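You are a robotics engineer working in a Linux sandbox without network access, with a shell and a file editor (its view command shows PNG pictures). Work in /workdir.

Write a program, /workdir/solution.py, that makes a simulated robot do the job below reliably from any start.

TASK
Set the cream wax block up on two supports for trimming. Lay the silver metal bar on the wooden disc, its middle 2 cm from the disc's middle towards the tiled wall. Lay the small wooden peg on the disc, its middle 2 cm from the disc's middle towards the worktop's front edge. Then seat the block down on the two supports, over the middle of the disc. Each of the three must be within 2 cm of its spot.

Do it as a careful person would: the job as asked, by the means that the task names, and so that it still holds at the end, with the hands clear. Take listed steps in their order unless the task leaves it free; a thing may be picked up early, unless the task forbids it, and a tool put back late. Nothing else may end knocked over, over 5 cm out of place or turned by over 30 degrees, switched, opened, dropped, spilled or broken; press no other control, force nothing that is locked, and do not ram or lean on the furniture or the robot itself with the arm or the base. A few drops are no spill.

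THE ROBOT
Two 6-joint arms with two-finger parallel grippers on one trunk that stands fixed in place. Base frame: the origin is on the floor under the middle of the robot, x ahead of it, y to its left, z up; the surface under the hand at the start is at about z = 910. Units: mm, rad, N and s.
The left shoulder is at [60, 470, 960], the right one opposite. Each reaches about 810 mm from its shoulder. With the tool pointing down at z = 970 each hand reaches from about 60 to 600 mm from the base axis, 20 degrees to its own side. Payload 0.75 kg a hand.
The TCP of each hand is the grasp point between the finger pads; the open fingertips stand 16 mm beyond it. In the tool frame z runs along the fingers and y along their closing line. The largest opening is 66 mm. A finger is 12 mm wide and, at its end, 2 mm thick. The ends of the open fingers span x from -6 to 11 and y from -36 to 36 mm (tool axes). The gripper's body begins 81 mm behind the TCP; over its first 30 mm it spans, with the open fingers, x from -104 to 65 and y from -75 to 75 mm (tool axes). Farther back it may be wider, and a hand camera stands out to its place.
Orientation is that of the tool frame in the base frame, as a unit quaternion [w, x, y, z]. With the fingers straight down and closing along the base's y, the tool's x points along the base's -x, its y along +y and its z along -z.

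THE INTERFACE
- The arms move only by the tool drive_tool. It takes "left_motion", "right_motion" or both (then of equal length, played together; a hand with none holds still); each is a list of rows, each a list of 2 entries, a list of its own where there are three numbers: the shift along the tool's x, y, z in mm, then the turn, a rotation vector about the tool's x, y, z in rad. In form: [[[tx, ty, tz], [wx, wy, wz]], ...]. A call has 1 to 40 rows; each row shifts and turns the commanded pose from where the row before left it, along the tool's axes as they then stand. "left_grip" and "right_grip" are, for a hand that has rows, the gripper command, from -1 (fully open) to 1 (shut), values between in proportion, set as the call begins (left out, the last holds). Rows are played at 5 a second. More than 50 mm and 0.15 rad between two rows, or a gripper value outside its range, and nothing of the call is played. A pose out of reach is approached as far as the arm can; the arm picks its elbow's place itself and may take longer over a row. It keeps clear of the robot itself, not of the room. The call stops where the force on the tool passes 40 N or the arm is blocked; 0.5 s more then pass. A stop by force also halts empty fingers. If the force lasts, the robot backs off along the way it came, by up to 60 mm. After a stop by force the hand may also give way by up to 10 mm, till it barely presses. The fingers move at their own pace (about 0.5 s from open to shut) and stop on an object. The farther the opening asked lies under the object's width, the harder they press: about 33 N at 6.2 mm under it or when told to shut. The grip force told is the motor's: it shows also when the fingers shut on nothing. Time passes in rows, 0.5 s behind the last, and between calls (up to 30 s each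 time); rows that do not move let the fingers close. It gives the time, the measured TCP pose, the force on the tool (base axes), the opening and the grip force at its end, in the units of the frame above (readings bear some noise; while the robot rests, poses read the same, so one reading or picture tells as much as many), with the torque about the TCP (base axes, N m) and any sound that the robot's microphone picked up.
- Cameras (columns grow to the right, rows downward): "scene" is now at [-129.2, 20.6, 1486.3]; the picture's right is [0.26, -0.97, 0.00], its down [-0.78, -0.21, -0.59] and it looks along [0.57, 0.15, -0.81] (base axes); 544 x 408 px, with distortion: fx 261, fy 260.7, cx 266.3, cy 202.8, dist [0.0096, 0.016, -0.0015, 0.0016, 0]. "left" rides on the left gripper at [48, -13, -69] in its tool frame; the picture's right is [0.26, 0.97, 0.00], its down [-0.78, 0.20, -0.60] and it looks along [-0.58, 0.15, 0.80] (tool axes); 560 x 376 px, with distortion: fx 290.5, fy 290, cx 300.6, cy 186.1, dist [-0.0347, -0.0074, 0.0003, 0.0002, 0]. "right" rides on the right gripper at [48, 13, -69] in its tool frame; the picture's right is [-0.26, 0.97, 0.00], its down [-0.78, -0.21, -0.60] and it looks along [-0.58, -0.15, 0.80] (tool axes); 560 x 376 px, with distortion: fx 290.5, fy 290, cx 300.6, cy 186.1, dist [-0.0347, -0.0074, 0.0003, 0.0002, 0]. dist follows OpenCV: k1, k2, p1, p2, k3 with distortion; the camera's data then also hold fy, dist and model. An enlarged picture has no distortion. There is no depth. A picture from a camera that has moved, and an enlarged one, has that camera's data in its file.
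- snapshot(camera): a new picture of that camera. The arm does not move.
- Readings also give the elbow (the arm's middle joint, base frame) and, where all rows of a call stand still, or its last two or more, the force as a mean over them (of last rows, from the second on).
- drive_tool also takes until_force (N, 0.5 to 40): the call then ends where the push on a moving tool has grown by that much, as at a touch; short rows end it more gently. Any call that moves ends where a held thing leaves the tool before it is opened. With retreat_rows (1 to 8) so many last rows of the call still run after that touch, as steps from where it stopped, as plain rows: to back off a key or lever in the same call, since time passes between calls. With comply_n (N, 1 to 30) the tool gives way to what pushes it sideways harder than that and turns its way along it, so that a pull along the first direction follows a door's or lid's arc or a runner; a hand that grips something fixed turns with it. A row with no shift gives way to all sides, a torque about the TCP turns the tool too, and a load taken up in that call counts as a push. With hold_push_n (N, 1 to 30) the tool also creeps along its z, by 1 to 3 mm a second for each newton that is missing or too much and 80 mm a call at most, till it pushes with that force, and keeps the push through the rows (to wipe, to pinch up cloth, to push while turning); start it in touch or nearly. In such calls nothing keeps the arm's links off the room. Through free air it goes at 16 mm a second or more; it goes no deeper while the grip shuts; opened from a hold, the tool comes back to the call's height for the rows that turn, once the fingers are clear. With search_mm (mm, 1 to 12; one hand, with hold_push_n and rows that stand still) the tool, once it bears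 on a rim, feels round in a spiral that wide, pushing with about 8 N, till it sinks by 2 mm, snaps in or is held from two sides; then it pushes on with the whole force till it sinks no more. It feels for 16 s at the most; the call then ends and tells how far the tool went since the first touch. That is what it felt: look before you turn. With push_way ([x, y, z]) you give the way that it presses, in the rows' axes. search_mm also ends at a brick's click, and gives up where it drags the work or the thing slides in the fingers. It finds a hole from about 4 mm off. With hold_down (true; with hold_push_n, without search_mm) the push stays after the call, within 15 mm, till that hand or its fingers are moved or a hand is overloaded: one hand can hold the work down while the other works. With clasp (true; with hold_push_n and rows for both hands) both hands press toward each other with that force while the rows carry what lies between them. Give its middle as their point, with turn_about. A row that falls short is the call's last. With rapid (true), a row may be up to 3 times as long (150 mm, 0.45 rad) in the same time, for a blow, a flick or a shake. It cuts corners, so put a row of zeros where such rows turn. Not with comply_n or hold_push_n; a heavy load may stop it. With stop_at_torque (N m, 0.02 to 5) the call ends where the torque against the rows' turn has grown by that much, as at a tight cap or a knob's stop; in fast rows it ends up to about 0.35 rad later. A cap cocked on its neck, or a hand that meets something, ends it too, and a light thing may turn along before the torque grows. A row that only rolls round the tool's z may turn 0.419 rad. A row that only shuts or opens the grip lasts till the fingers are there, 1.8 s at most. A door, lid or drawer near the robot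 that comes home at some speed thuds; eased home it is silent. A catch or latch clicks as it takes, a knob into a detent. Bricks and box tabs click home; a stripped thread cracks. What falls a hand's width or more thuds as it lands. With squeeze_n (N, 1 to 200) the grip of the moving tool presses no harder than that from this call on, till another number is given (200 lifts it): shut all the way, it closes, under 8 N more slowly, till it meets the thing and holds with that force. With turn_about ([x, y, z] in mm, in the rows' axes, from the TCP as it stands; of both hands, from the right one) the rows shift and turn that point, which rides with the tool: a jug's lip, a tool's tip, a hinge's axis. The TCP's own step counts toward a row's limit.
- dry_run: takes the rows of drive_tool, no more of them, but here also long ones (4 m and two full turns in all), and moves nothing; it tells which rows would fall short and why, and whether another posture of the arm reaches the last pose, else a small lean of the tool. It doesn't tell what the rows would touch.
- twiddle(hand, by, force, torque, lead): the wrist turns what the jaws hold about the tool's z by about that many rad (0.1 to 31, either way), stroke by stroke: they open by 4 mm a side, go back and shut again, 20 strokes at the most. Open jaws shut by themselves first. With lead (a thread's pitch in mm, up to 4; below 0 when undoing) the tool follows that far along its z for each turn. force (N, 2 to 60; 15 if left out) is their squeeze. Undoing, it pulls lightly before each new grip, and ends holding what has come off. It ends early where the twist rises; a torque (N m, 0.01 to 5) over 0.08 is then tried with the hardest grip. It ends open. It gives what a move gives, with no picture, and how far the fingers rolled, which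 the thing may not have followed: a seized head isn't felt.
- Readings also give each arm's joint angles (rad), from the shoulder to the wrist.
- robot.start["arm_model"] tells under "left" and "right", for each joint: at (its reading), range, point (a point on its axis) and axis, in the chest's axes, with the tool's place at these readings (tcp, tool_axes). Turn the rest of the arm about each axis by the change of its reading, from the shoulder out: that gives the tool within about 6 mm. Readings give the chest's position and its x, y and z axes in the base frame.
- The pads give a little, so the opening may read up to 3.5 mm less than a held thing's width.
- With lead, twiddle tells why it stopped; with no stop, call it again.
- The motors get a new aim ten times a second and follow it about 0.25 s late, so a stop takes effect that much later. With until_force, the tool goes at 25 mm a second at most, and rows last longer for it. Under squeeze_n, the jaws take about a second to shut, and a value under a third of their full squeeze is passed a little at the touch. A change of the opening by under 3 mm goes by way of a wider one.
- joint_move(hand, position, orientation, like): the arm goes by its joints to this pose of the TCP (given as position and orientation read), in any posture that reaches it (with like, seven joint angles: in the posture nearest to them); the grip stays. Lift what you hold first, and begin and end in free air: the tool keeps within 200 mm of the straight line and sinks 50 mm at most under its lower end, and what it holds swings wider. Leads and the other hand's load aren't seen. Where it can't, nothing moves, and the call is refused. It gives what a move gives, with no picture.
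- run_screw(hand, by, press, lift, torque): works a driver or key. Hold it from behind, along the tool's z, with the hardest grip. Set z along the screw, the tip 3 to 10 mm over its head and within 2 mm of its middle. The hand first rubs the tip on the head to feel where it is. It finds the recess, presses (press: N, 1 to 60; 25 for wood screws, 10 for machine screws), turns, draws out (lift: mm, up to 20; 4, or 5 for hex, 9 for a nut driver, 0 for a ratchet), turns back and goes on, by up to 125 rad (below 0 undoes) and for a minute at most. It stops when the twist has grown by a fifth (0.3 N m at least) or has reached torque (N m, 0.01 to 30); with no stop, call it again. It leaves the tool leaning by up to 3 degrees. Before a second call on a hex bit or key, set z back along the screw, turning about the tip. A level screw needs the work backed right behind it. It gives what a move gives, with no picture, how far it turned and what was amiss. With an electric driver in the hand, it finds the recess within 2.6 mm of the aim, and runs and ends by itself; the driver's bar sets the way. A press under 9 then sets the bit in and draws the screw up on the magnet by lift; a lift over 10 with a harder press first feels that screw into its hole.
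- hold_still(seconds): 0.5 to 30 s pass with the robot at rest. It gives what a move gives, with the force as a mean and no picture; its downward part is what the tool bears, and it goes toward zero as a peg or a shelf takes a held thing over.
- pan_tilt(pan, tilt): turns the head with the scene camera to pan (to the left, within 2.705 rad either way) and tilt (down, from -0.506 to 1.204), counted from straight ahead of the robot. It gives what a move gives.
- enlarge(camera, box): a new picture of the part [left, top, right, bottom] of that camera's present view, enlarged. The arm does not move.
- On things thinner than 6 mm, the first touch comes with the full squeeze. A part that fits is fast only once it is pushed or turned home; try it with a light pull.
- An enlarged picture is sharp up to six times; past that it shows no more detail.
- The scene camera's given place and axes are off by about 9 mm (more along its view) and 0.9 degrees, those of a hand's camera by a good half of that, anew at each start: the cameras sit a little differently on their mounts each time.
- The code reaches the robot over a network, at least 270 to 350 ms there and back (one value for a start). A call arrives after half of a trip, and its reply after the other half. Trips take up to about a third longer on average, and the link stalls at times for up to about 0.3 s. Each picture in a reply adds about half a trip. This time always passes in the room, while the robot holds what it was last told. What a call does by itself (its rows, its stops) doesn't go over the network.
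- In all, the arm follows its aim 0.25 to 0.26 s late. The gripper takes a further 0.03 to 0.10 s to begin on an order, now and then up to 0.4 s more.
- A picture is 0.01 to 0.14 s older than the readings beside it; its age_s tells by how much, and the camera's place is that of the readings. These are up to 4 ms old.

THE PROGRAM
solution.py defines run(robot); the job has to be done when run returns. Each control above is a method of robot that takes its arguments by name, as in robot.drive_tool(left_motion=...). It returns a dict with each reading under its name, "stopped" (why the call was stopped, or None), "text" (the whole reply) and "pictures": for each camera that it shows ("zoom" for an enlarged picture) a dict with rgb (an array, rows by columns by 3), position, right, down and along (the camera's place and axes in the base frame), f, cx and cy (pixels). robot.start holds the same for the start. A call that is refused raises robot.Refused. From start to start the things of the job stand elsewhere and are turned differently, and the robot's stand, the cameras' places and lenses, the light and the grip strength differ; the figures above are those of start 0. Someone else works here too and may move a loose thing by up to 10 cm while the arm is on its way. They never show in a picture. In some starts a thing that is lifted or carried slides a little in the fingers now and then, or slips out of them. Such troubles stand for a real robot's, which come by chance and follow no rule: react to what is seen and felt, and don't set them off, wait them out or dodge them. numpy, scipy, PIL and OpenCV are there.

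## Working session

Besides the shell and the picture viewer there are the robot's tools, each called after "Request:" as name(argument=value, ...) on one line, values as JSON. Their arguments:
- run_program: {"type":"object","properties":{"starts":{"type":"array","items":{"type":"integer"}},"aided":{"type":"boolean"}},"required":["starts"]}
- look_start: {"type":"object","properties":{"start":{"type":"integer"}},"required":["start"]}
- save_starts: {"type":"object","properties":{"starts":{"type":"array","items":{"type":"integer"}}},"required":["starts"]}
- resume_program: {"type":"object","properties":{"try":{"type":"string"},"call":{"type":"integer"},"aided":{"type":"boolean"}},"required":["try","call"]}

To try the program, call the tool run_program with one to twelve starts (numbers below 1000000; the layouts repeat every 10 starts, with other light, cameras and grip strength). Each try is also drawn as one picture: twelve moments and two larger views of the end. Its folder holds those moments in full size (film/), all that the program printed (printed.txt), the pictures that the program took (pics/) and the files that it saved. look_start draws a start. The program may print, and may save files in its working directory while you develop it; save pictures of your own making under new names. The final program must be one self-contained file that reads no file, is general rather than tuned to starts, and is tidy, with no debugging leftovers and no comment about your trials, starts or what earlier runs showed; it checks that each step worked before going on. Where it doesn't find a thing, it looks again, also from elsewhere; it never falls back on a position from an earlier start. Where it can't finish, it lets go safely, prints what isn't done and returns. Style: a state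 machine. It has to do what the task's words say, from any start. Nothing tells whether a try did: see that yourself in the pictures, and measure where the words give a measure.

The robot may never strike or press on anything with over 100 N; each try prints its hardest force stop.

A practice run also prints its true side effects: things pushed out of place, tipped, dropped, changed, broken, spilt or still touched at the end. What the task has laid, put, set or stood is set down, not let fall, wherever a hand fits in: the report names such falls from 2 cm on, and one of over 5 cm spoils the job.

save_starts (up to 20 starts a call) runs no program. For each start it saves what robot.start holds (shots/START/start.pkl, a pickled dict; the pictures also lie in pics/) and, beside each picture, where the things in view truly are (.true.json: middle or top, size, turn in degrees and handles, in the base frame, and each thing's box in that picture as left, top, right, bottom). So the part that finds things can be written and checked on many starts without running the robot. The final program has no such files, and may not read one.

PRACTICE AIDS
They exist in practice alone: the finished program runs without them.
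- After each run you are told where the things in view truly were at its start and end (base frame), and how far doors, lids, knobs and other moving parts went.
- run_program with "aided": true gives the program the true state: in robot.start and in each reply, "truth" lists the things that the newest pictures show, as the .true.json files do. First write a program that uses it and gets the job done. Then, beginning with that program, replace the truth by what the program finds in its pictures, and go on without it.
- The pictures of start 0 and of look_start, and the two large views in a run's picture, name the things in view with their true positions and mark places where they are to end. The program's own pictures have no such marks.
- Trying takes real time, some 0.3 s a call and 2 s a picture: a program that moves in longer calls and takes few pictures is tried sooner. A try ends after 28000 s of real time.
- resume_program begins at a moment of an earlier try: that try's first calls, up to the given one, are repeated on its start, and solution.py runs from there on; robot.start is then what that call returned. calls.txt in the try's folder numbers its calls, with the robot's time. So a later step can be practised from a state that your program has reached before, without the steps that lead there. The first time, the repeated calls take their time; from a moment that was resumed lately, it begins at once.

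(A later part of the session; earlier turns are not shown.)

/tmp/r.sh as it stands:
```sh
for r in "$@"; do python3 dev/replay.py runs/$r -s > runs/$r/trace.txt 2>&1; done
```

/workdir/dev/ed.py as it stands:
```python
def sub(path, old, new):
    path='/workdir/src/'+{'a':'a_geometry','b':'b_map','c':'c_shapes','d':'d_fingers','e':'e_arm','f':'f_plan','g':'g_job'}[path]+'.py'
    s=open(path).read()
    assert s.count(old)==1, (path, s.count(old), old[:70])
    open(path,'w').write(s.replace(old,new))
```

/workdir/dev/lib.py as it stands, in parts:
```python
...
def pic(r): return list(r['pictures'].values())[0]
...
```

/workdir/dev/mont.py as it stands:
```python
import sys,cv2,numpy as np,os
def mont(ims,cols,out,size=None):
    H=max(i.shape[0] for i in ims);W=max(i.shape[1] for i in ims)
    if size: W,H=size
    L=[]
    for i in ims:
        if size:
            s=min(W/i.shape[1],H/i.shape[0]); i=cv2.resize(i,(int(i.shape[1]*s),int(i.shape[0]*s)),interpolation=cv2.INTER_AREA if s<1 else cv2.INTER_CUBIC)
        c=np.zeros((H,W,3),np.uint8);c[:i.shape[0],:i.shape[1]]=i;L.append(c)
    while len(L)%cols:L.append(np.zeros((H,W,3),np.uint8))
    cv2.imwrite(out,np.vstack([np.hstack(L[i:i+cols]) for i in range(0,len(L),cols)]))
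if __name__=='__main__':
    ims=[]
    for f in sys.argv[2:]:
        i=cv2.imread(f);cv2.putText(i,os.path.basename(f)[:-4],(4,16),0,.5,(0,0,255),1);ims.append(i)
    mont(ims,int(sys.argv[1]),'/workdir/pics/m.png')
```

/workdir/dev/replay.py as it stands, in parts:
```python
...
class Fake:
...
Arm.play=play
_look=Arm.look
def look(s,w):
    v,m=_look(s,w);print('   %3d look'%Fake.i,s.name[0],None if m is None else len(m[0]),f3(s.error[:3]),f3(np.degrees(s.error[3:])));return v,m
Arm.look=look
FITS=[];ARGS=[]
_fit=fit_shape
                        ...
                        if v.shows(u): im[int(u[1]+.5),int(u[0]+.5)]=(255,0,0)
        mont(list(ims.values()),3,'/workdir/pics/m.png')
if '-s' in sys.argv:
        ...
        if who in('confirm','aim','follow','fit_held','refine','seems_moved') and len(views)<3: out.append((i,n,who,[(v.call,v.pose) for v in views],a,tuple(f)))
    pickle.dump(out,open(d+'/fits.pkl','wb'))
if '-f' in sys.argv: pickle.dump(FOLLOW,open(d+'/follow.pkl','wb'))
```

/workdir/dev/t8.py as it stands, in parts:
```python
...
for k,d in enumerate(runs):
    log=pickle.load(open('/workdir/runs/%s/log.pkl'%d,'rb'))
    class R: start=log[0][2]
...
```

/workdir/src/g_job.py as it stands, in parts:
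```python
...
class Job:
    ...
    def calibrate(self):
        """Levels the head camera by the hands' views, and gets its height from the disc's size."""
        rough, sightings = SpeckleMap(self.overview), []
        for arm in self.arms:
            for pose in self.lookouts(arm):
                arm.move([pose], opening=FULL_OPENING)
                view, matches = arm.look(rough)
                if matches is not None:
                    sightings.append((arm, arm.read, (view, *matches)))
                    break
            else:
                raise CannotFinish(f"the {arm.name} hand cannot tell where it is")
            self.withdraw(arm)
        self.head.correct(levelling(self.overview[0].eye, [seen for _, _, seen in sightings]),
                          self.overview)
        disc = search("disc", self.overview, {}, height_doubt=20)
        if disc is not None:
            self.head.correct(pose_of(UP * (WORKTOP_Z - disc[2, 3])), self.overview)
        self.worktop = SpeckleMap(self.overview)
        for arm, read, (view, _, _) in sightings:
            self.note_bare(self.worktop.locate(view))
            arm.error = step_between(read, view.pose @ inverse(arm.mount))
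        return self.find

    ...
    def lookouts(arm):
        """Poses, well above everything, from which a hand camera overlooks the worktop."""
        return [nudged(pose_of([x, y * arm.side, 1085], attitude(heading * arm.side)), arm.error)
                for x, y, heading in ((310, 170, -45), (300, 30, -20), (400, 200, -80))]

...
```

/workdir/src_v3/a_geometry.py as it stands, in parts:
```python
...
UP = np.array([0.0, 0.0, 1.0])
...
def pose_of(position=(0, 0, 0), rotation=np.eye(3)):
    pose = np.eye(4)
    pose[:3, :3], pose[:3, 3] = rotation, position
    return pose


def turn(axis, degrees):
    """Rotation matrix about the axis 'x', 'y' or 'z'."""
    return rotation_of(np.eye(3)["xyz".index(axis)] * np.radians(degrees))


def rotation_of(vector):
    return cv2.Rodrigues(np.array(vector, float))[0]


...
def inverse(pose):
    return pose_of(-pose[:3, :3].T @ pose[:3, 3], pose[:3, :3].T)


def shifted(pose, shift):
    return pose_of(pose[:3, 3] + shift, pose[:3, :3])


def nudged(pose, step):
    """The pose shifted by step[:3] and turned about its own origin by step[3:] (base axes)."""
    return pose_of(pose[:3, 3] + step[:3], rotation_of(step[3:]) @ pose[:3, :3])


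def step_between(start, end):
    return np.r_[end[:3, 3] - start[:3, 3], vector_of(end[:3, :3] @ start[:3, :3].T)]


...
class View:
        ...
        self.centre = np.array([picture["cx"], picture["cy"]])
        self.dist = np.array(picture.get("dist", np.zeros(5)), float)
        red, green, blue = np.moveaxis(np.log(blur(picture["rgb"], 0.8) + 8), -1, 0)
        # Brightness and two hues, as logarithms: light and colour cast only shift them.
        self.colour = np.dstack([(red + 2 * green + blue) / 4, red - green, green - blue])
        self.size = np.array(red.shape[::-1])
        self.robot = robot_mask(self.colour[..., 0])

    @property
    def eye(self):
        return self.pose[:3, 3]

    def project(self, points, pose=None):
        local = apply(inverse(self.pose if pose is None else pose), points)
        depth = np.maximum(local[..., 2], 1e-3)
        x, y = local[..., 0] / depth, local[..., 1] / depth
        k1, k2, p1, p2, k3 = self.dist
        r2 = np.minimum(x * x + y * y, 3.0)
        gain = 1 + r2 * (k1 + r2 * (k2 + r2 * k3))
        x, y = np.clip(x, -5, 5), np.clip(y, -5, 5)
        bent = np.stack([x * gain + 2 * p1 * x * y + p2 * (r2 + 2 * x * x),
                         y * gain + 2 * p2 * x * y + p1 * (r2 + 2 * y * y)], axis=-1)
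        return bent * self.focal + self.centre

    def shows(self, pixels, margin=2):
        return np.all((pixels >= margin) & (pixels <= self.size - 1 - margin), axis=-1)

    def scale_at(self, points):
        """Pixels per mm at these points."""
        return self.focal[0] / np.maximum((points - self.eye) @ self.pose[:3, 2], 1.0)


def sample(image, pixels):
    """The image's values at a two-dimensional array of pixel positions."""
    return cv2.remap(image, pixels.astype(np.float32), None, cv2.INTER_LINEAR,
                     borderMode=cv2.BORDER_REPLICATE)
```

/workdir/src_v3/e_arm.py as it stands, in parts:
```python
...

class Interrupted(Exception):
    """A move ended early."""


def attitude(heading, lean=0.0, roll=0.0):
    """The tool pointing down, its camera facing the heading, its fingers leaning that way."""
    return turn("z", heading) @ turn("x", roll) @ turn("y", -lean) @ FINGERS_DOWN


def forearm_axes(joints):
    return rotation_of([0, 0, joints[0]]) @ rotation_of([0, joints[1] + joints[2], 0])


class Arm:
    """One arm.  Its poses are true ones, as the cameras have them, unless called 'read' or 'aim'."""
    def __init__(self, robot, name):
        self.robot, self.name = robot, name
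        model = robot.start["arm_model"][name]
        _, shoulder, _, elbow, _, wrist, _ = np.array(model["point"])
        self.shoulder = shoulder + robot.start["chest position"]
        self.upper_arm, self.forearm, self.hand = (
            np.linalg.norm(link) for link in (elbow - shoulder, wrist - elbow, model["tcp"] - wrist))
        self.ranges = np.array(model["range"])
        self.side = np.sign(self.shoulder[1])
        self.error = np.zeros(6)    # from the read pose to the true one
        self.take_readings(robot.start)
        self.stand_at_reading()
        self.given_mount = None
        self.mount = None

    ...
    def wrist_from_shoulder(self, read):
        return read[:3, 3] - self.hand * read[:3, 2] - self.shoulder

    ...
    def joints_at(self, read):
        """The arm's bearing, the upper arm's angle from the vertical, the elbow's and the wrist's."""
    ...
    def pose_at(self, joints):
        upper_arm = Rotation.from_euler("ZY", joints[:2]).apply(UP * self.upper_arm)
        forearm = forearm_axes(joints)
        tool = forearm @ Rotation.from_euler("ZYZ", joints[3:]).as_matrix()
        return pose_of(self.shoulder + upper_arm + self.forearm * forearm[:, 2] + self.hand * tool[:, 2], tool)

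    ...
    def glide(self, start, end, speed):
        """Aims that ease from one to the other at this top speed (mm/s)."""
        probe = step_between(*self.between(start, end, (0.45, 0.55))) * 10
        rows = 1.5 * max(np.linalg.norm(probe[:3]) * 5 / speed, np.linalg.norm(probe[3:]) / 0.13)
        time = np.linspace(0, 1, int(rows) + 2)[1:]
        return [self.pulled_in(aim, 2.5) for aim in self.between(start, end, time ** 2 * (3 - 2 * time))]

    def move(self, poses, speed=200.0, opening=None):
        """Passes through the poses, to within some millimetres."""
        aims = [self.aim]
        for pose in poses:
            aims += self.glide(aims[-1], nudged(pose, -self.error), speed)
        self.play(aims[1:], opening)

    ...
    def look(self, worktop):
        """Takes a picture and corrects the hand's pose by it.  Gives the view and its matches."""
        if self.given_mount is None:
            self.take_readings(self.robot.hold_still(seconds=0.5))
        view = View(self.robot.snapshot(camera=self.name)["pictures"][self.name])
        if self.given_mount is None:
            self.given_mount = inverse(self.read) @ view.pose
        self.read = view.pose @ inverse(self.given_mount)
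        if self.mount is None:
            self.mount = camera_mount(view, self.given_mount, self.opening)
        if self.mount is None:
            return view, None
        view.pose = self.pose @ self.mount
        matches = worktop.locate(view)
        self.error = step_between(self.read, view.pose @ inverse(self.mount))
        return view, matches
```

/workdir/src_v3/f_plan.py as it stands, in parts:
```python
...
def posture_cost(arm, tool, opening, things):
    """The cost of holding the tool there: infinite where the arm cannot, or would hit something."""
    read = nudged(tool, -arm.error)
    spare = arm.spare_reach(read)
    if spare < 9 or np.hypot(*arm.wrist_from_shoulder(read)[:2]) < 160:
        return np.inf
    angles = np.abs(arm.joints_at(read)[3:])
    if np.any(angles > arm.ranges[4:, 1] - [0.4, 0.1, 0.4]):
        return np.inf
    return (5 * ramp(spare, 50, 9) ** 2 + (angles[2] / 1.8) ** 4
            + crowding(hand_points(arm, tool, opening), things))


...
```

```bash
cd /workdir && python3 dev/replay.py runs/011_start47 -v | awk '$1>=70 && $1<=137' | grep -v "refine \(disc\|bar\|pit\)\|seems" | cut -c1-150; cd dev; cat > t20.py <<'E'
from lib import *
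log=pickle.load(open('/workdir/runs/%s/log.pkl'%sys.argv[1],'rb'))
mont([cv2.putText(pic(log[int(i)][2])['rgb'][:,:,::-1].copy(),i,(5,20),0,.6,(0,0,255),2) for i in sys.argv[2:]],3,'/workdir/pics/m.png')
E
python3 t20.py 011_start47 78 79 88 104 105 137
```

```text
    70 look r 162 [8.4 -0.4 -3.6] [1.1 4.7 1.3]
    70 refine block [330.8 -22.7 909.9] yaw 0 tilt 0 d [0.1 -0.1 -0.1] sup 0.95 shown 1.00 like 0.65
70 t154 grasp 
    71 r n6 [329.3 -22.2 972.4] (h0 l28 r-0) lag [0.8 0.4 1.1] w 65.8 F [-6.4, -17.4, -2.4]
    72 look r 176 [9.8 -1.1 -3.9] [1.1 4.4 1.3]
    72 refine block [331.0 -22.7 909.9] yaw 0 tilt 0 d [0.2 0.0 -0.0] sup 0.95 shown 0.60 like 0.55
    73 r n7 [329.0 -23.9 932.7] (h0 l28 r-1) lag [0.4 -0.5 -1.2] w 65.8 F [1.8, 3.8, 7.0]
    74 r n1 [329.1 -24.1 932.3] (h0 l28 r-1) lag [0.5 -0.7 -1.6] w 55.4 F [1.5, 3.9, 6.6]
74 t163 lift 
    75 r n4 [328.3 -23.8 942.3] (h0 l28 r0) lag [-0.4 -0.8 -5.3] w 55.4 F [5.7, 14.3, -4.7]
    76 r n3 [328.9 -24.7 974.8] (h0 l28 r-1) lag [-0.2 -0.6 -3.5] w 55.4 F [0.6, -2.4, -9.8]
76 t166 carry 
    77 r n19 [581.4 -146.2 980.1] (h85 l28 r-6) lag [0.2 -1.2 -0.6] w 55.4 F [-24.8, -11.1, -7.7]
77 t171 aim 
    78 look r None [9.8 -1.1 -3.9] [1.1 4.4 1.3]
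    79 fit_held block [585.1 -145.1 958.2] yaw 85 tilt 4 d [-0.3 -0.1 1.6] sup 0.74 shown 0.71 like 0.97
    79 fit_held block [585.1 -145.0 958.2] yaw 85 tilt 4 d [-0.2 -0.1 1.6] sup 0.74 shown 0.72 like 0.97
    79 fit_held block [585.8 -139.2 957.7] yaw 84 tilt 4 d [-3.4 -0.2 1.1] sup 0.66 shown 0.81 like 0.94
    79 fit_held block [585.1 -145.0 958.2] yaw 85 tilt 4 d [8.8 -0.1 1.6] sup 0.74 shown 0.71 like 0.97
    79 fit_held block [582.6 -148.7 955.2] yaw 82 tilt 19 d [-4.1 2.3 5.9] sup 0.48 shown 0.75 like 0.98
    79 fit_held block [585.4 -143.2 957.6] yaw 85 tilt 4 d [2.2 -0.2 1.1] sup 0.74 shown 0.74 like 0.97
    79 fit_held block [585.7 -139.2 957.8] yaw 84 tilt 4 d [-2.8 -0.1 1.7] sup 0.67 shown 0.81 like 0.94
    79 fit_held block [585.1 -145.0 958.2] yaw 85 tilt 4 d [9.4 -0.1 1.4] sup 0.74 shown 0.71 like 0.97
    79 fit_held block [581.4 -152.7 956.2] yaw 83 tilt 26 d [-7.3 3.1 5.8] sup 0.44 shown 0.78 like 0.97
    79 fit_held block [585.1 -144.9 958.2] yaw 85 tilt 4 d [-0.8 -0.1 1.8] sup 0.75 shown 0.72 like 0.97
    79 fit_held block [586.5 -142.2 957.1] yaw 86 tilt 4 d [-7.0 -1.1 0.3] sup 0.70 shown 0.79 like 0.98
    79 fit_held block [584.9 -148.3 959.2] yaw 85 tilt 5 d [5.0 -0.3 3.2] sup 0.64 shown 0.69 like 0.96
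    79 fit_held block [584.3 -143.8 952.7] yaw 83 tilt 13 d [-0.4 1.4 3.4] sup 0.46 shown 0.65 like 0.98
    79 fit_held block [587.8 -149.5 956.1] yaw 82 tilt 20 d [-2.5 -3.0 -2.1] sup 0.47 shown 0.81 like 0.98
    79 fit_held block [586.8 -144.4 956.1] yaw 81 tilt 26 d [-6.7 -1.6 -0.6] sup 0.45 shown 0.80 like 0.98
    79 fit_held block [587.1 -153.3 957.8] yaw 82 tilt 20 d [2.4 -2.8 -1.3] sup 0.64 shown 0.73 like 0.98
    79 fit_held block [581.5 -152.6 956.2] yaw 83 tilt 26 d [-6.2 3.0 4.7] sup 0.44 shown 0.77 like 0.97
    79 fit_held block [585.1 -144.9 958.2] yaw 85 tilt 4 d [-1.3 -0.1 2.1] sup 0.74 shown 0.72 like 0.97
    79 fit_held block [586.3 -142.4 957.2] yaw 86 tilt 4 d [-8.0 -1.0 0.4] sup 0.72 shown 0.77 like 0.98
    79 fit_held block [584.7 -148.6 959.3] yaw 84 tilt 6 d [4.4 -0.2 4.1] sup 0.60 shown 0.68 like 0.95
    79 fit_held block [584.2 -143.3 952.3] yaw 83 tilt 13 d [-1.2 1.6 3.2] sup 0.46 shown 0.66 like 0.98
    79 fit_held block [586.5 -144.3 957.4] yaw 82 tilt 26 d [2.8 -1.4 0.7] sup 0.42 shown 0.80 like 0.96
    79 fit_held block [586.6 -144.4 957.2] yaw 82 tilt 26 d [-6.3 -1.4 0.5] sup 0.41 shown 0.80 like 0.98
    79 fit_held block [587.0 -153.4 957.8] yaw 83 tilt 20 d [3.3 -2.7 -2.3] sup 0.65 shown 0.74 like 0.98
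    79 fit_held block [583.0 -152.8 956.3] yaw 83 tilt 26 d [-5.1 1.5 3.9] sup 0.47 shown 0.78 like 0.98
    79 fit_held block [584.8 -148.6 959.2] yaw 85 tilt 5 d [-4.8 -0.2 4.8] sup 0.64 shown 0.68 like 0.95
    79 fit_held block [586.6 -138.1 960.5] yaw 84 tilt 10 d [-3.6 -1.2 2.1] sup 0.64 shown 0.83 like 0.92
    79 fit_held block [583.5 -153.8 955.1] yaw 84 tilt 14 d [-2.2 1.0 2.9] sup 0.42 shown 0.61 like 0.94
    79 fit_held block [584.6 -137.5 948.6] yaw 84 tilt 20 d [1.7 2.0 -2.0] sup 0.47 shown 0.69 like 0.97
    79 fit_held block [587.6 -145.7 952.0] yaw 81 tilt 33 d [4.9 -2.0 -4.5] sup 0.50 shown 0.82 like 0.97
    79 fit_held block [587.6 -145.7 951.3] yaw 81 tilt 34 d [-3.8 -2.0 -5.1] sup 0.51 shown 0.87 like 0.98
    79 fit_held block [585.5 -155.5 963.3] yaw 82 tilt 34 d [-0.2 -2.0 0.8] sup 0.52 shown 0.76 like 0.91
    79 fit_held block [586.8 -148.8 951.2] yaw 81 tilt 35 d [2.4 -1.4 0.4] sup 0.38 shown 0.84 like 0.98
    79 fit_held block [586.2 -144.6 962.0] yaw 84 tilt 14 d [-0.2 -1.6 6.0] sup 0.45 shown 0.71 like 0.90
    79 fit_held block [587.0 -136.4 962.0] yaw 84 tilt 15 d [-1.9 -1.6 2.2] sup 0.62 shown 0.83 like 0.87
    79 fit_held block [584.9 -152.4 951.2] yaw 86 tilt 28 d [-3.1 0.2 0.2] sup 0.40 shown 0.71 like 0.93
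    79 fit_held block [585.7 -139.5 947.9] yaw 86 tilt 26 d [-2.2 0.8 -1.7] sup 0.40 shown 0.75 like 0.96
79 t171 set_down [581.5 -144.8 957.8] (h85 l28 r-6)
    80 r n2 [581.4 -144.5 974.3] (h85 l28 r-6) lag [1.3 -1.2 2.0] w 55.4 F [5.7, 2.7, 6.6]
    81 r n5 [580.8 -143.7 955.2] (h85 l28 r-6) lag [0.6 -0.1 -1.7] w 55.4 F [4.7, 2.4, 6.2]
    82 r n1 [580.4 -144.2 950.5] (h85 l28 r-6) lag [0.2 -0.6 -3.4] w 55.4 F [0.8, -0.3, 4.0]
    83 r n1 [581.0 -143.8 948.7] (h85 l27 r-6) lag [0.8 -0.2 -2.2] w 55.4 F [6.3, 2.3, 5.8]
    84 r n1 [581.3 -143.6 947.7] (h84 l28 r-6) lag [1.1 -0.0 -0.2] w 55.4 F [11.1, 5.2, 9.8]
    85 r n1 [579.8 -143.1 944.7] (h85 l28 r-6) lag [-0.4 0.5 -3.2] w 66.1 F [7.4, 3.0, 6.3]
    86 r n4 [579.1 -143.2 980.4] (h85 l30 r-9) lag [-0.6 0.6 -3.3] w 66.1 F [9.9, 6.3, -3.1]
    87 r n22 [268.0 -461.6 1096.0] (h2 l-4 r2) lag [-1.7 -0.6 -0.1] w 66.1 F [10.5, 2.2, 7.4]
87 t191 check 
    88 refine block [590.5 -136.9 935.6] yaw 84 tilt 2 d [5.8 -6.4 0.0] sup 0.99 shown 1.00 like 0.96
88 t191 choose disc[583.9 -144.7 910.0]-0 pitcher[531.1 216.0 910.0]0 bar[607.3 -145.0 924.0]85 peg[564.4 -143.8 924.0]87 block[590.5 -136.9 935.6]84
88 t191 approach block right pick [589.1 -140.0 959.1] (h84 l34 r-2) place [477.7 -62.3 933.6] (h45 l34 r0) aside=True
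    89 r n21 [583.9 -182.0 1021.2] (h84 l35 r-4) lag [0.4 -3.1 14.0] w 66.1 F [15.2, 6.0, 6.6]
    91 look r 286 [16.0 2.0 12.4] [4.6 -1.1 0.9]
    91 refine block [590.9 -136.9 935.5] yaw 84 tilt 3 d [0.0 -0.4 -0.1] sup 0.95 shown 1.00 like 0.98
91 t201 grasp 
    92 r n8 [589.1 -137.3 981.5] (h84 l33 r-2) lag [1.2 -1.0 -0.1] w 66.1 F [-24.3, -12.6, -5.6]
    93 look r 144 [15.4 3.2 11.6] [4.9 -0.5 1.2]
    93 refine block [591.1 -136.9 935.5] yaw 83 tilt 3 d [0.1 -0.2 -0.0] sup 0.99 shown 0.61 like 0.92
    94 r n2 [588.2 -139.4 993.2] (h83 l34 r-3) lag [0.9 -0.5 -1.4] w 66.1 F [28.2, 14.4, 3.9]
    95 r n7 [589.8 -140.9 960.1] (h83 l34 r-4) lag [1.2 -1.6 -0.4] w 66.1 F [7.5, 3.3, 7.0]
    96 r n1 [589.4 -140.9 958.1] (h83 l34 r-4) lag [0.8 -1.6 -1.3] w 66.1 F [5.1, 2.1, 6.5]
    97 r n1 [589.6 -140.9 957.1] (h83 l34 r-4) lag [1.0 -1.6 -2.3] w 55.4 F [-8.0, -3.5, 1.6]
97 t214 lift 
    98 r n4 [588.7 -141.3 962.7] (h83 l34 r-4) lag [-0.0 -2.0 -10.6] w 55.4 F [-2.5, -0.3, -9.4]
    99 r n1 [590.1 -141.8 977.0] (h83 l34 r-3) lag [0.5 -0.9 -2.4] w 55.4 F [-27.4, -11.5, -7.6]
99 t217 carry 
   100 r n9 [478.2 -62.9 974.6] (h45 l33 r-0) lag [0.5 -0.7 -3.0] w 55.4 F [15.9, 15.0, -0.8]
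100 t220 aim 
   101 look r None [15.4 3.2 11.6] [4.9 -0.5 1.2]
   102 fit_held block [477.4 -63.4 954.4] yaw 46 tilt 1 d [-4.7 0.8 3.1] sup 0.58 shown 0.66 like 0.59
   102 fit_held block [476.8 -63.0 954.4] yaw 46 tilt 1 d [-4.8 1.5 3.2] sup 0.55 shown 0.66 like 0.58
   102 fit_held block [488.1 -51.6 949.7] yaw 45 tilt 2 d [2.4 1.6 -1.3] sup 0.47 shown 0.94 like 0.47
   102 fit_held block [472.1 -62.3 955.2] yaw 44 tilt 2 d [1.4 5.3 4.0] sup 0.73 shown 0.62 like 0.56
   102 fit_held block [478.9 -63.1 946.3] yaw 44 tilt 5 d [-3.2 -0.0 2.1] sup 0.75 shown 0.73 like 0.83
   102 fit_held block [479.7 -63.2 951.1] yaw 45 tilt 19 d [-1.9 -0.7 -0.5] sup 0.72 shown 0.88 like 0.83
   102 fit_held block [489.7 -52.3 946.7] yaw 44 tilt 15 d [4.3 -0.0 -2.9] sup 0.52 shown 0.93 like 0.49
   102 fit_held block [470.2 -70.5 955.3] yaw 45 tilt 15 d [-5.3 0.9 2.0] sup 0.67 shown 0.66 like 0.50
   102 fit_held block [478.8 -63.7 944.6] yaw 44 tilt 7 d [-2.0 -0.4 -0.1] sup 0.56 shown 0.76 like 0.50
   102 fit_held block [476.0 -62.9 954.6] yaw 46 tilt 1 d [-5.7 2.1 4.2] sup 0.57 shown 0.64 like 0.58
   102 fit_held block [488.0 -51.6 949.8] yaw 45 tilt 1 d [1.2 1.6 -2.4] sup 0.47 shown 0.94 like 0.47
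   102 fit_held block [475.8 -65.3 951.6] yaw 45 tilt 6 d [1.2 0.6 1.4] sup 0.53 shown 0.68 like 0.80
   102 fit_held block [478.8 -63.0 946.3] yaw 44 tilt 5 d [-4.7 0.1 2.7] sup 0.74 shown 0.73 like 0.83
   102 fit_held block [479.6 -63.4 950.9] yaw 45 tilt 20 d [-1.2 -0.7 -1.0] sup 0.70 shown 0.82 like 0.83
   102 fit_held block [494.1 -47.4 943.9] yaw 45 tilt 18 d [12.5 0.3 -2.3] sup 0.60 shown 0.96 like 0.35
   102 fit_held block [479.7 -63.3 951.2] yaw 45 tilt 19 d [7.9 -0.8 -0.8] sup 0.72 shown 0.88 like 0.83
   102 fit_held block [479.7 -63.4 947.9] yaw 44 tilt 13 d [-0.3 -0.8 3.0] sup 0.69 shown 0.80 like 0.83
   102 fit_held block [478.4 -63.3 958.8] yaw 45 tilt 15 d [-3.6 0.1 8.7] sup 0.54 shown 0.66 like 0.83
   102 fit_held block [490.4 -52.3 954.8] yaw 44 tilt 13 d [2.3 -0.6 1.2] sup 0.50 shown 0.92 like 0.50
   102 fit_held block [475.3 -65.4 949.3] yaw 44 tilt 12 d [-0.3 0.8 0.4] sup 0.52 shown 0.60 like 0.90
   102 fit_held block [480.5 -58.2 947.9] yaw 45 tilt 10 d [-1.1 2.3 4.0] sup 0.43 shown 0.69 like 0.90
   102 fit_held block [482.0 -62.0 951.2] yaw 46 tilt 27 d [2.2 -1.5 -0.0] sup 0.77 shown 0.85 like 0.83
   102 fit_held block [487.9 -54.2 941.0] yaw 45 tilt 32 d [6.0 -0.1 -5.8] sup 0.59 shown 0.93 like 0.77
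   102 fit_held block [476.0 -65.2 958.7] yaw 45 tilt 25 d [2.3 0.5 4.6] sup 0.67 shown 0.76 like 0.85
   102 fit_held block [481.0 -62.7 949.8] yaw 45 tilt 22 d [1.6 -1.3 5.3] sup 0.67 shown 0.82 like 0.83
   102 fit_held block [479.0 -62.1 957.7] yaw 45 tilt 18 d [-2.5 0.5 7.8] sup 0.60 shown 0.65 like 0.79
   102 fit_held block [491.1 -51.9 956.4] yaw 44 tilt 17 d [2.9 -0.8 1.1] sup 0.51 shown 0.94 like 0.46
   102 fit_held block [475.7 -65.3 949.1] yaw 44 tilt 12 d [-0.8 0.7 1.4] sup 0.50 shown 0.60 like 0.91
   102 fit_held block [482.1 -58.0 943.3] yaw 44 tilt 23 d [-2.7 1.3 -0.4] sup 0.52 shown 0.64 like 0.87
   102 fit_held block [478.8 -63.3 955.7] yaw 45 tilt 28 d [-2.0 -0.2 2.6] sup 0.83 shown 0.76 like 0.83
   102 fit_held block [483.1 -61.4 950.6] yaw 45 tilt 29 d [-4.7 -1.8 0.3] sup 0.78 shown 0.80 like 0.83
   102 fit_held block [474.2 -68.0 957.7] yaw 44 tilt 30 d [0.3 -0.2 1.2] sup 0.68 shown 0.76 like 0.49
   102 fit_held block [478.6 -64.1 946.3] yaw 45 tilt 29 d [2.0 -0.5 1.1] sup 0.51 shown 0.85 like 0.55
   102 fit_held block [478.1 -60.9 954.3] yaw 45 tilt 28 d [-3.7 2.0 5.1] sup 0.45 shown 0.56 like 0.92
   102 fit_held block [485.5 -57.8 957.1] yaw 43 tilt 17 d [-4.9 -1.0 4.2] sup 0.54 shown 0.82 like 0.54
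   102 fit_held block [474.5 -64.1 952.6] yaw 45 tilt 32 d [0.2 2.4 5.9] sup 0.45 shown 0.57 like 0.95
   102 fit_held block [486.8 -55.5 947.2] yaw 45 tilt 40 d [1.9 -0.2 1.2] sup 0.44 shown 0.72 like 0.89
102 t220 carry 
   103 r n7 [472.4 -65.7 968.5] (h45 l60 r-6) lag [-0.2 -0.7 -5.2] w 55.4 F [9.9, 11.4, -6.6]
103 t225 aim 
   104 look r None [15.4 3.2 11.6] [4.9 -0.5 1.2]
   105 fit_held block [480.5 -64.1 953.1] yaw 44 tilt 6 d [-2.4 -2.9 0.5] sup 0.22 shown 0.75 like 0.93
   105 fit_held block [479.3 -58.6 959.2] yaw 45 tilt 13 d [0.6 1.2 7.2] sup 0.43 shown 0.77 like 0.88
   105 fit_held block [486.4 -52.7 959.5] yaw 47 tilt 16 d [0.8 0.3 7.5] sup 0.44 shown 0.86 like 0.88
   105 fit_held block [474.2 -73.2 949.7] yaw 44 tilt 9 d [-4.2 -4.4 -3.1] sup 0.59 shown 0.65 like 0.96
   105 fit_held block [494.0 -51.8 942.0] yaw 44 tilt 12 d [16.0 -2.5 -3.3] sup 0.12 shown 0.97 like 0.61
   105 fit_held block [479.3 -58.8 959.1] yaw 45 tilt 12 d [0.1 1.1 6.7] sup 0.44 shown 0.75 like 0.88
   105 fit_held block [488.2 -51.4 955.8] yaw 44 tilt 9 d [2.9 0.3 5.0] sup 0.34 shown 0.87 like 0.85
   105 fit_held block [468.8 -73.5 954.8] yaw 44 tilt 7 d [-7.9 -1.4 -0.3] sup 0.75 shown 0.66 like 0.96
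   105 fit_held block [484.9 -59.3 945.7] yaw 45 tilt 11 d [5.5 -1.8 0.6] sup 0.44 shown 0.83 like 0.65
   105 fit_held block [486.4 -52.7 959.5] yaw 47 tilt 16 d [10.1 0.3 6.7] sup 0.45 shown 0.86 like 0.88
   105 fit_held block [486.4 -52.7 959.5] yaw 47 tilt 16 d [1.2 0.3 6.7] sup 0.45 shown 0.86 like 0.88
   105 fit_held block [475.0 -71.6 947.7] yaw 45 tilt 11 d [-3.5 -3.7 -3.2] sup 0.85 shown 0.64 like 0.95
   105 fit_held block [477.0 -69.8 946.9] yaw 45 tilt 10 d [-9.9 -3.7 2.6] sup 0.67 shown 0.71 like 0.96
   105 fit_held block [477.9 -62.3 954.9] yaw 43 tilt 17 d [-2.4 0.1 1.3] sup 0.32 shown 0.82 like 0.76
   105 fit_held block [483.5 -58.0 953.3] yaw 44 tilt 10 d [-4.2 -0.7 1.5] sup 0.29 shown 0.81 like 0.81
   105 fit_held block [470.7 -73.2 953.2] yaw 44 tilt 10 d [-5.3 -2.3 -3.9] sup 0.46 shown 0.79 like 0.93
   105 fit_held block [476.2 -70.1 945.5] yaw 43 tilt 15 d [-6.4 -3.2 -2.9] sup 0.63 shown 0.80 like 0.84
   105 fit_held block [489.0 -57.4 950.1] yaw 45 tilt 11 d [6.7 -3.8 -3.6] sup 0.35 shown 0.88 like 0.92
   105 fit_held block [491.7 -48.4 959.6] yaw 47 tilt 19 d [8.0 -0.4 4.3] sup 0.38 shown 0.89 like 0.94
   105 fit_held block [475.1 -71.7 947.7] yaw 45 tilt 11 d [-4.3 -3.8 -1.3] sup 0.84 shown 0.62 like 0.95
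   105 fit_held block [476.5 -71.0 946.7] yaw 45 tilt 10 d [-12.1 -4.2 4.3] sup 0.90 shown 0.64 like 0.95
105 t225 set_down [483.4 -56.6 931.5] (h45 l51 r0)
   106 r n5 [482.2 -57.9 950.0] (h46 l52 r-0) lag [-0.9 -1.5 -0.1] w 55.4 F [-13.6, -12.5, -1.6]
   107 r n6 [485.7 -55.0 940.0] (h45 l53 r0) lag [1.5 0.1 7.5] w 55.4 F [1.6, 1.0, 10.0]
   108 r n1 [486.4 -54.5 938.0] (h45 l53 r0) lag [2.2 0.6 8.5] w 55.4 F [2.1, 2.0, 8.7]
   109 r n1 [486.3 -54.1 935.2] (h45 l53 r0) lag [2.1 1.0 8.7] w 55.4 F [2.1, 2.4, 9.5]
   110 r n1 [486.6 -53.7 935.1] (h45 l53 r0) lag [2.4 1.4 11.6] w 55.4 F [1.0, 1.3, 11.8]
   111 r n1 [487.3 -52.8 935.1] (h45 l54 r1) lag [3.1 2.3 14.6] w 55.4 F [0.9, 3.0, 12.9]
   112 r n1 [487.8 -51.9 934.9] (h45 l54 r0) lag [3.6 3.2 17.4] w 55.4 F [0.6, 2.8, 15.8]
   113 r n1 [487.9 -51.7 934.8] (h45 l54 r0) lag [3.7 3.4 20.3] w 55.4 F [0.2, 2.8, 16.2]
   114 r n1 [490.6 -54.8 934.8] (h44 l54 r1) lag [6.4 0.3 20.3] w 65.5 F [-1.7, 0.1, 15.0]
   115 r n4 [486.8 -53.3 951.0] (h45 l56 r1) lag [0.9 0.0 0.6] w 66.1 F [12.2, 13.4, -5.2]
   116 r n19 [274.3 -457.7 1113.1] (h1 l1 r5) lag [-1.0 -1.0 1.5] w 66.1 F [1.3, 0.7, -9.0]
116 t248 check 
   117 refine block [496.6 -55.2 910.0] yaw 43 tilt 0 d [7.4 -8.8 -0.0] sup 0.96 shown 1.00 like 0.98
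117 t248 choose disc[584.2 -144.7 910.0]-0 pitcher[531.1 216.0 910.0]0 bar[607.3 -145.0 924.0]85 peg[565.4 -142.8 924.0]87 block[496.6 -55.2 910.0]43
117 t248 approach block right pick [495.2 -56.5 933.6] (h43 l28 r-0) place [581.6 -144.5 960.2] (h85 l28 r-6) aside=False
   118 r n19 [468.7 -80.7 982.7] (h43 l28 r-0) lag [-0.2 0.1 1.1] w 66.1 F [3.4, 3.3, 6.1]
   120 look r 158 [13.0 3.3 4.0] [3.3 1.8 1.0]
   120 refine block [497.4 -55.8 910.0] yaw 42 tilt 1 d [0.2 -0.9 -0.0] sup 0.94 shown 1.00 like 0.96
120 t253 grasp 
   121 r n5 [494.7 -56.6 968.8] (h42 l27 r-1) lag [-1.2 -0.3 -0.1] w 66.1 F [-15.0, -16.2, -4.1]
   122 look r 145 [13.3 2.5 4.2] [3.3 1.8 1.1]
   122 refine block [497.5 -55.7 910.0] yaw 42 tilt 1 d [0.1 -0.0 0.0] sup 0.96 shown 0.59 like 0.97
   123 r n7 [497.6 -57.0 933.9] (h42 l28 r-1) lag [0.9 -0.5 -0.5] w 66.1 F [4.8, 4.2, 7.2]
   124 r n1 [497.9 -56.3 933.6] (h42 l28 r-1) lag [1.2 0.2 -0.8] w 55.4 F [7.6, 5.9, 9.4]
124 t263 lift 
   125 r n4 [496.7 -56.8 945.0] (h42 l29 r-1) lag [-0.4 -0.7 -3.4] w 55.4 F [16.6, 16.4, -1.4]
   126 r n3 [499.4 -57.1 976.5] (h42 l28 r-2) lag [1.5 -0.8 -3.1] w 55.4 F [-0.3, -1.3, -10.5]
126 t266 carry 
   127 r n10 [582.3 -145.1 979.8] (h85 l27 r-6) lag [0.7 -0.6 -2.0] w 55.4 F [-26.0, -13.4, -7.5]
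127 t269 aim 
   128 look r 58 [14.8 3.6 9.7] [4.7 -0.3 1.3]
   129 fit_held block [588.2 -142.9 962.2] yaw 85 tilt 6 d [0.4 0.2 0.9] sup 0.94 shown 0.70 like 0.97
129 t269 set_down [581.7 -144.1 959.6] (h85 l28 r-6)
   130 r n2 [578.9 -144.6 970.6] (h85 l28 r-6) lag [-0.7 -1.6 -4.3] w 55.4 F [2.0, 1.4, 3.7]
   131 r n1 [582.0 -144.1 974.5] (h85 l29 r-6) lag [-0.5 -1.7 -2.4] w 55.4 F [-26.4, -13.7, -6.7]
   132 r n5 [582.9 -143.0 959.8] (h85 l28 r-6) lag [0.7 -0.7 -3.3] w 55.4 F [8.4, 2.6, 5.3]
   133 r n1 [583.4 -142.3 959.2] (h85 l28 r-7) lag [1.2 0.0 -0.9] w 55.4 F [12.2, 5.1, 9.1]
   134 r n1 [582.9 -141.6 958.6] (h85 l29 r-7) lag [0.7 0.7 -1.5] w 66.1 F [0.7, 1.4, 4.4]
   135 r n4 [581.5 -141.5 993.5] (h85 l30 r-9) lag [-0.3 1.1 -2.4] w 66.1 F [24.0, 13.0, 3.8]
   136 r n21 [273.6 -456.7 1110.3] (h2 l1 r5) lag [-1.1 -0.4 0.6] w 66.1 F [10.5, 1.8, 7.1]
136 t286 check 
   137 refine block [586.5 -140.9 935.3] yaw 85 tilt 3 d [0.2 -0.3 0.0] sup 0.97 shown 1.00 like 0.97
137 t286 choose disc[584.0 -144.7 910.0]-0 pitcher[531.1 216.0 910.0]0 bar[607.4 -144.8 924.0]85 peg[565.4 -142.8 924.0]87 block[586.5 -140.9 935.3]85
```

View /workdir/pics/m.png

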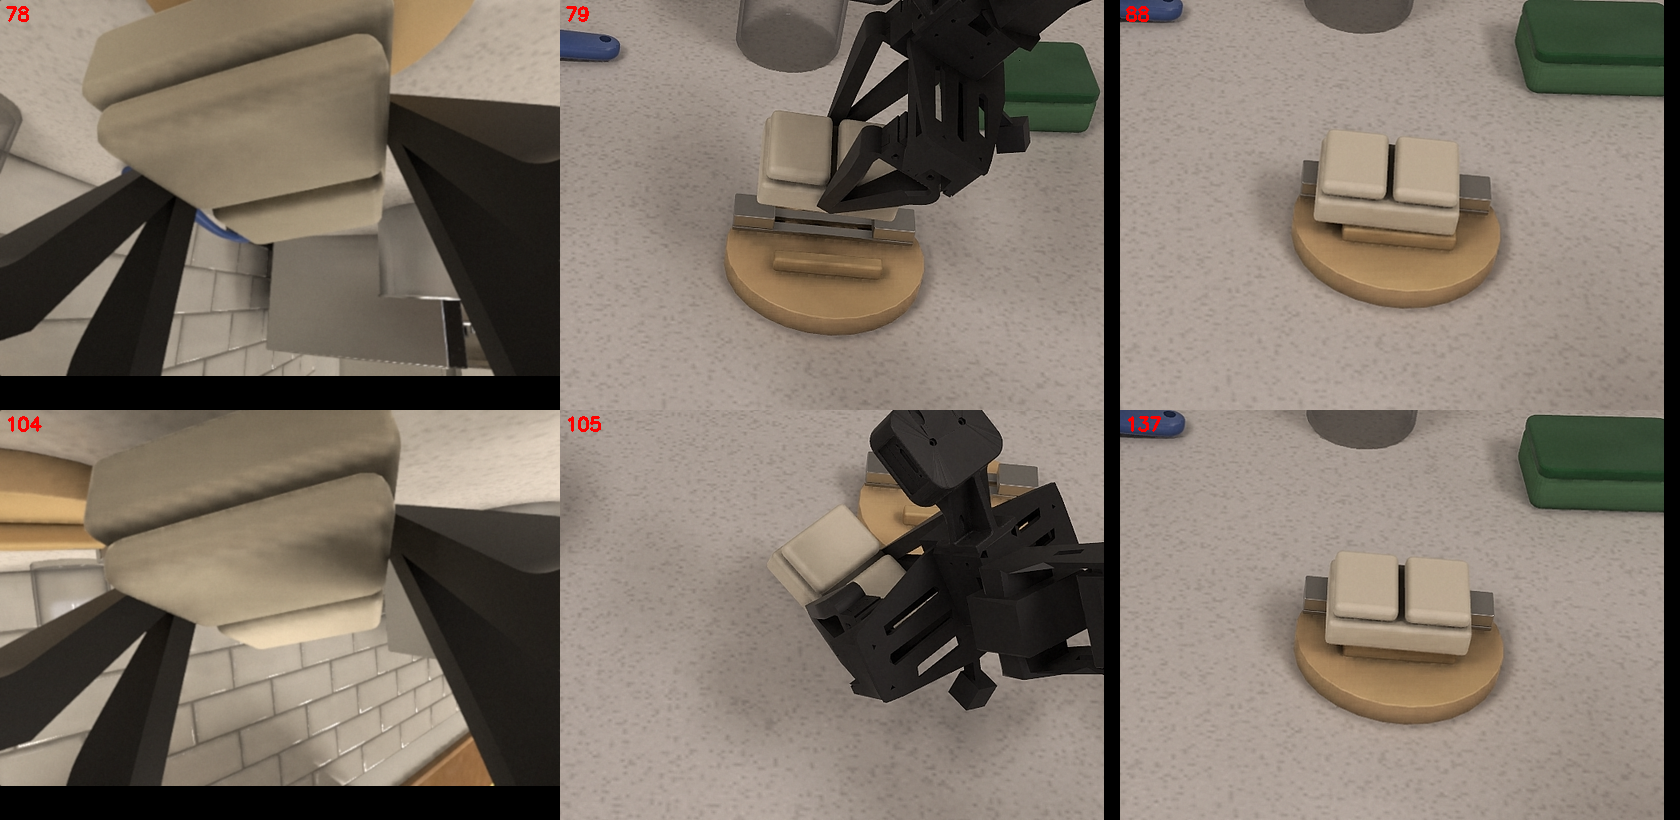

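```bash
cd /workdir && python3 - <<'E'
s=open('dev/replay.py').read()
s=s.replace("    v,m=_look(s,w);print","    v,m=_look(s,w)\n    LOOKS.append((Fake.i,s.name,s.read,s.pose,0 if m is None else len(m[0]),s.opening))\n    print")
s=s.replace("_look=Arm.look","LOOKS=[];_look=Arm.look")
s=s.replace("        x=''\n","        x=''\n        if n=='find' and s.overview:\n            for a in s.arms:\n                k=max(k for k,l in enumerate(LOOKS) if l[1]==a.name);l=LOOKS[k];LOOKS[k]=(l[0],l[1],l[2],nudged(l[2],a.error),l[4],l[5])\n")
s=s.replace("    pickle.dump(out,open(d+'/fits.pkl','wb'))","    pickle.dump(out,open(d+'/fits.pkl','wb'));pickle.dump(({k:v for k,v in Fake.start.items() if k!='pictures'},LOOKS),open(d+'/looks.pkl','wb'))")
open('dev/replay.py','w').write(s)
E
ls runs | grep "^0\(0[789]\|1\)" | grep -v 007_start21 > /tmp/list; (timeout 570 xargs -P2 -n1 sh /tmp/r.sh < /tmp/list); ls runs/*/looks.pkl | wc -l; wc -l /tmp/list
```

```text
24
25 /tmp/list
```

```bash
cd /workdir/dev && cat > t21.py <<'E'
from lib import *
class R: pass
seqs=[]
for f in sorted(glob.glob('/workdir/runs/*/looks.pkl')):
    st,L=pickle.load(open(f,'rb'));r=R();r.start=st
    for n in('left','right'):
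        a=Arm(r,n);l=[x for x in L if x[1]==n and x[4]>0]
        if len(l)>2: seqs.append((f.split('/')[-2],a,l))
def feats(a,read,P):
    q=a.joints_at(read);p0=a.pose_at(q)
    J=np.array([step_between(p0,a.pose_at(q+1e-4*e)) for e in np.eye(6)]).T/1e-4
    stretch=np.hypot(*(read[:3,3]-a.shoulder)[:2])/500
    B=np.zeros((6,4));B[:3,:3]=np.eye(3);B[:3,3]=np.cross(UP,read[:3,3]-[450,0,0]);B[5,3]=1
    return np.hstack([J*P['j'],B*P['b'],J*stretch*P['s'],np.vstack([read[:3,:3]*P['t'],np.zeros((3,3))]),np.vstack([np.zeros((3,3)),read[:3,:3]*P['r']])])
def run(P,show=False):
    E0=[];E1=[]
    for d,a,l in seqs:
        e=np.array([step_between(x[2],x[3]) for x in l]);F=[feats(a,x[2],P) for x in l]
        D=np.array([[np.linalg.norm(step_between(x[2],y[2])/([P['L']]*3+[1.]*3)) for x in l] for y in l])
        loc=np.diag(np.r_[[P['n']]*3,[P['nr']]*3]**2)
        A=np.vstack(F);K=A@A.T+np.kron(np.exp(-D),loc)+np.kron(np.eye(len(l)),loc*P['w']**2)
        for k in range(1,len(l)):
            if np.linalg.norm(l[k][2][:3,3]-l[k-1][2][:3,3])<60: continue
            if d=='011_start41' and k>12 or d.startswith('010') and k>8: continue
            pred=K[6*k:6*k+6,:6*k]@np.linalg.solve(K[:6*k,:6*k],e[:k].ravel())
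            E0.append(e[k]-e[k-1]);E1.append(e[k]-pred)
    for E in((E0,E1) if show else (E1,)):
        E=np.array(E)*[1,1,1,57,57,57];print(len(E),'rms',np.sqrt((E**2).mean(0)),'max',np.abs(E).max(0))
P=dict(j=np.array([.01,.01,.01,.03,.03,.03]),b=np.array([12,12,3,.015]),s=np.array([0,.005,.005,0,0,0]),t=1,r=.005,L=200,n=1,nr=.005,w=.5)
run(P,True)
for k,vs in dict(j=[np.array([.02]*3+[.04]*3),np.array([.005]*3+[.03]*3)],s=[np.zeros(6)],t=[0,3],r=[0,.02],n=[.5,2],w=[.1,1]).items():
    for v in vs: print(k,v,end=' ');run({**P,k:v})
E
python3 t21.py
```

```text
167 rms [2.94 2.42 3.74 0.99 1.28 0.86] max [ 7.74  6.97 16.36  3.69  5.42  2.67]
167 rms [1.28 1.19 0.59 0.18 0.21 0.13] max [5.75 5.22 2.74 0.81 0.97 0.71]
j [0.02 0.02 0.02 0.04 0.04 0.04] 167 rms [1.23 1.18 0.6  0.17 0.2  0.12] max [5.88 5.8  2.67 0.73 0.8  0.61]
j [0.01 0.01 0.01 0.03 0.03 0.03] 167 rms [1.25 1.14 0.6  0.18 0.2  0.13] max [5.14 4.85 2.78 0.81 0.93 0.74]
s [0. 0. 0. 0. 0. 0.] 167 rms [1.27 1.19 0.56 0.18 0.21 0.13] max [5.74 5.21 2.42 0.83 0.97 0.7 ]
t 0 167 rms [1.3  1.22 0.6  0.18 0.21 0.13] max [5.83 5.18 2.78 0.8  0.97 0.72]
t 3 167 rms [1.29 1.25 0.61 0.18 0.21 0.13] max [5.15 5.96 2.73 0.82 0.95 0.68]
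r 0 167 rms [1.3  1.2  0.61 0.21 0.22 0.14] max [5.8  5.22 2.75 0.72 0.92 0.62]
r 0.02 167 rms [1.23 1.2  0.71 0.35 0.34 0.32] max [5.26 5.11 2.81 1.7  1.79 1.61]
n 0.5 167 rms [1.29 1.15 0.59 0.18 0.21 0.13] max [5.82 5.2  2.78 0.8  0.97 0.72]
n 2 167 rms [1.3  1.34 0.63 0.19 0.21 0.13] max [5.51 5.47 2.72 0.81 0.96 0.69]
w 0.1 167 rms [1.28 1.16 0.58 0.17 0.2  0.12] max [5.78 5.21 2.77 0.79 0.96 0.69]
w 1 167 rms [1.27 1.27 0.62 0.2  0.22 0.14] max [5.66 5.24 2.7  0.86 0.99 0.77]
```

```bash
cd /workdir && cat > /tmp/e.py <<'E'
from ed import sub
sub('e','''

class Interrupted(''','''
# The readings are off by an offset in each joint, a shift and a turn.  These are the doubts about
# them at first, what is added from one look to the next, and the doubt about a pose that is seen.
OFFSET_DOUBT = np.repeat([0.015, 0.04, 15.0, 0.003], 3)
OFFSET_DRIFT = np.repeat([0.0, 0.0, 0.8, 0.002], 3)
SIGHT_DOUBT = np.repeat([0.3, 0.001], 3)


class Interrupted(''')
sub('e','''        self.error = np.zeros(6)    # from the read pose to the true one
''','''        self.forget_offsets()
''')
sub('e','''    @property
    def pose(self):
        return nudged(self.read, self.error)

    @property
    def rest_pose(self):
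        return nudged(pose_of(self.shoulder + [200, -10 * self.side, 140], attitude(0)), self.error)
''','''    @property
    def pose(self):
        return self.as_seen(self.read)

    @property
    def rest_pose(self):
        return self.as_seen(pose_of(self.shoulder + [200, -10 * self.side, 140], attitude(0)))

    # -- the error of the readings

    def forget_offsets(self):
        self.offsets, self.covariance = np.zeros(12), np.diag(OFFSET_DOUBT ** 2)

    def error_slopes(self, pose):
        """How each of the offsets shifts and turns the hand at this pose."""
        joints, wrist = self.joints_at(pose), self.shoulder + self.wrist_from_shoulder(pose)
        forearm = forearm_axes(joints)
        _, hinge, along = forearm.T
        axes = np.array([UP, hinge, hinge, along, forearm @ rotation_of(UP * joints[3])[:, 1], pose[:3, 2]])
        pivots = [self.shoulder] * 2 + [wrist - self.forearm * along] + [wrist] * 3
        return np.c_[np.c_[np.cross(axes, pose[:3, 3] - pivots), axes].T, np.eye(6)]

    def as_seen(self, read):
        return nudged(read, self.error_slopes(read) @ self.offsets)

    def as_read(self, pose):
        return nudged(pose, -self.error_slopes(shifted(pose, -self.offsets[6:9])) @ self.offsets)

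    def learn(self, read, seen):
        """Updates the offsets, as a Kalman filter does, by a pose that was both read and seen."""
        slopes, covariance = self.error_slopes(read), self.covariance + np.diag(OFFSET_DRIFT ** 2)
        spread = slopes @ covariance @ slopes.T + np.diag(SIGHT_DOUBT ** 2)
        gain = covariance @ slopes.T @ np.linalg.inv(spread)
        self.offsets = self.offsets + gain @ step_between(self.as_seen(read), seen)
        self.covariance = covariance - gain @ spread @ gain.T
''')
sub('e','self.glide(aims[-1], nudged(pose, -self.error), speed)','self.glide(aims[-1], self.as_read(pose), speed)')
sub('e','''        self.error = step_between(self.read, view.pose @ inverse(self.mount))
''','''        if matches is not None:
            self.learn(self.read, view.pose @ inverse(self.mount))
''')
sub('f','read = nudged(tool, -arm.error)','read = arm.as_read(tool)')
sub('g','''            arm.error = step_between(read, view.pose @ inverse(arm.mount))
''','''            arm.forget_offsets()
            arm.learn(read, view.pose @ inverse(arm.mount))
''')
sub('g','''[nudged(pose_of([x, y * arm.side, 1085], attitude(heading * arm.side)), arm.error)''','''[arm.as_seen(pose_of([x, y * arm.side, 1085], attitude(heading * arm.side)))''')
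E
PYTHONPATH=dev python3 /tmp/e.py; grep -n "\.error\b" src/*.py
sed -i 's/f3(s.error\[:3\]),f3(np.degrees(s.error\[3:\]))/f3(step_between(s.read,s.pose)*[1,1,1,57,57,57])/; s/nudged(l\[2\],a.error)/nudged(l[2],a.error) if hasattr(a,"error") else a.as_seen(l[2])/' dev/replay.py
cd dev; cat > t22.py <<'E'
exec(open('t21.py').read().split('def feats')[0])
import lib
def run():
    E=[];R=[];I=[]
    for d,a,l in seqs:
        a.forget_offsets()
        for k,x in enumerate(l):
            if d=='011_start41' and k>12 or d.startswith('010') and k>8: continue
            if k and np.linalg.norm(l[k][2][:3,3]-l[k-1][2][:3,3])>60: E.append(np.r_[step_between(a.as_seen(x[2]),x[3])*[1,1,1,57,57,57],k])
            a.learn(x[2],x[3]);R.append(step_between(a.as_seen(x[2]),x[3])*[1,1,1,57,57,57]);I.append(step_between(a.as_read(a.as_seen(x[2])),x[2])*[1,1,1,57,57,57])
    E=np.array(E)
    for E in(E[E[:,6]==1,:6],E[E[:,6]>1,:6],np.array(R),np.array(I)):print(len(E),'rms',np.sqrt((E**2).mean(0)),'max',np.abs(E).max(0))
run()
t=time.time();a=seqs[0][1];[a.as_read(a.read) for _ in range(1000)];print(time.time()-t)
t=time.time();a=seqs[0][1];[posture_cost(a,a.read,30,{'pitcher':np.eye(4),'block':np.eye(4)}) for _ in range(1000)];print(time.time()-t)
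E
python3 t22.py
```

```text
32 rms [2.01 1.86 0.78 0.31 0.33 0.2 ] max [4.39 4.13 1.69 0.63 0.82 0.53]
135 rms [0.83 0.87 0.8  0.23 0.19 0.09] max [3.15 2.99 3.1  0.98 0.86 0.36]
297 rms [0.06 0.06 0.06 0.03 0.02 0.01] max [0.3  0.26 0.34 0.16 0.1  0.04]
297 rms [0.33 0.27 0.64 0.08 0.12 0.07] max [1.28 1.07 1.58 0.36 0.36 0.28]
0.12767481803894043
0.47811174392700195
```

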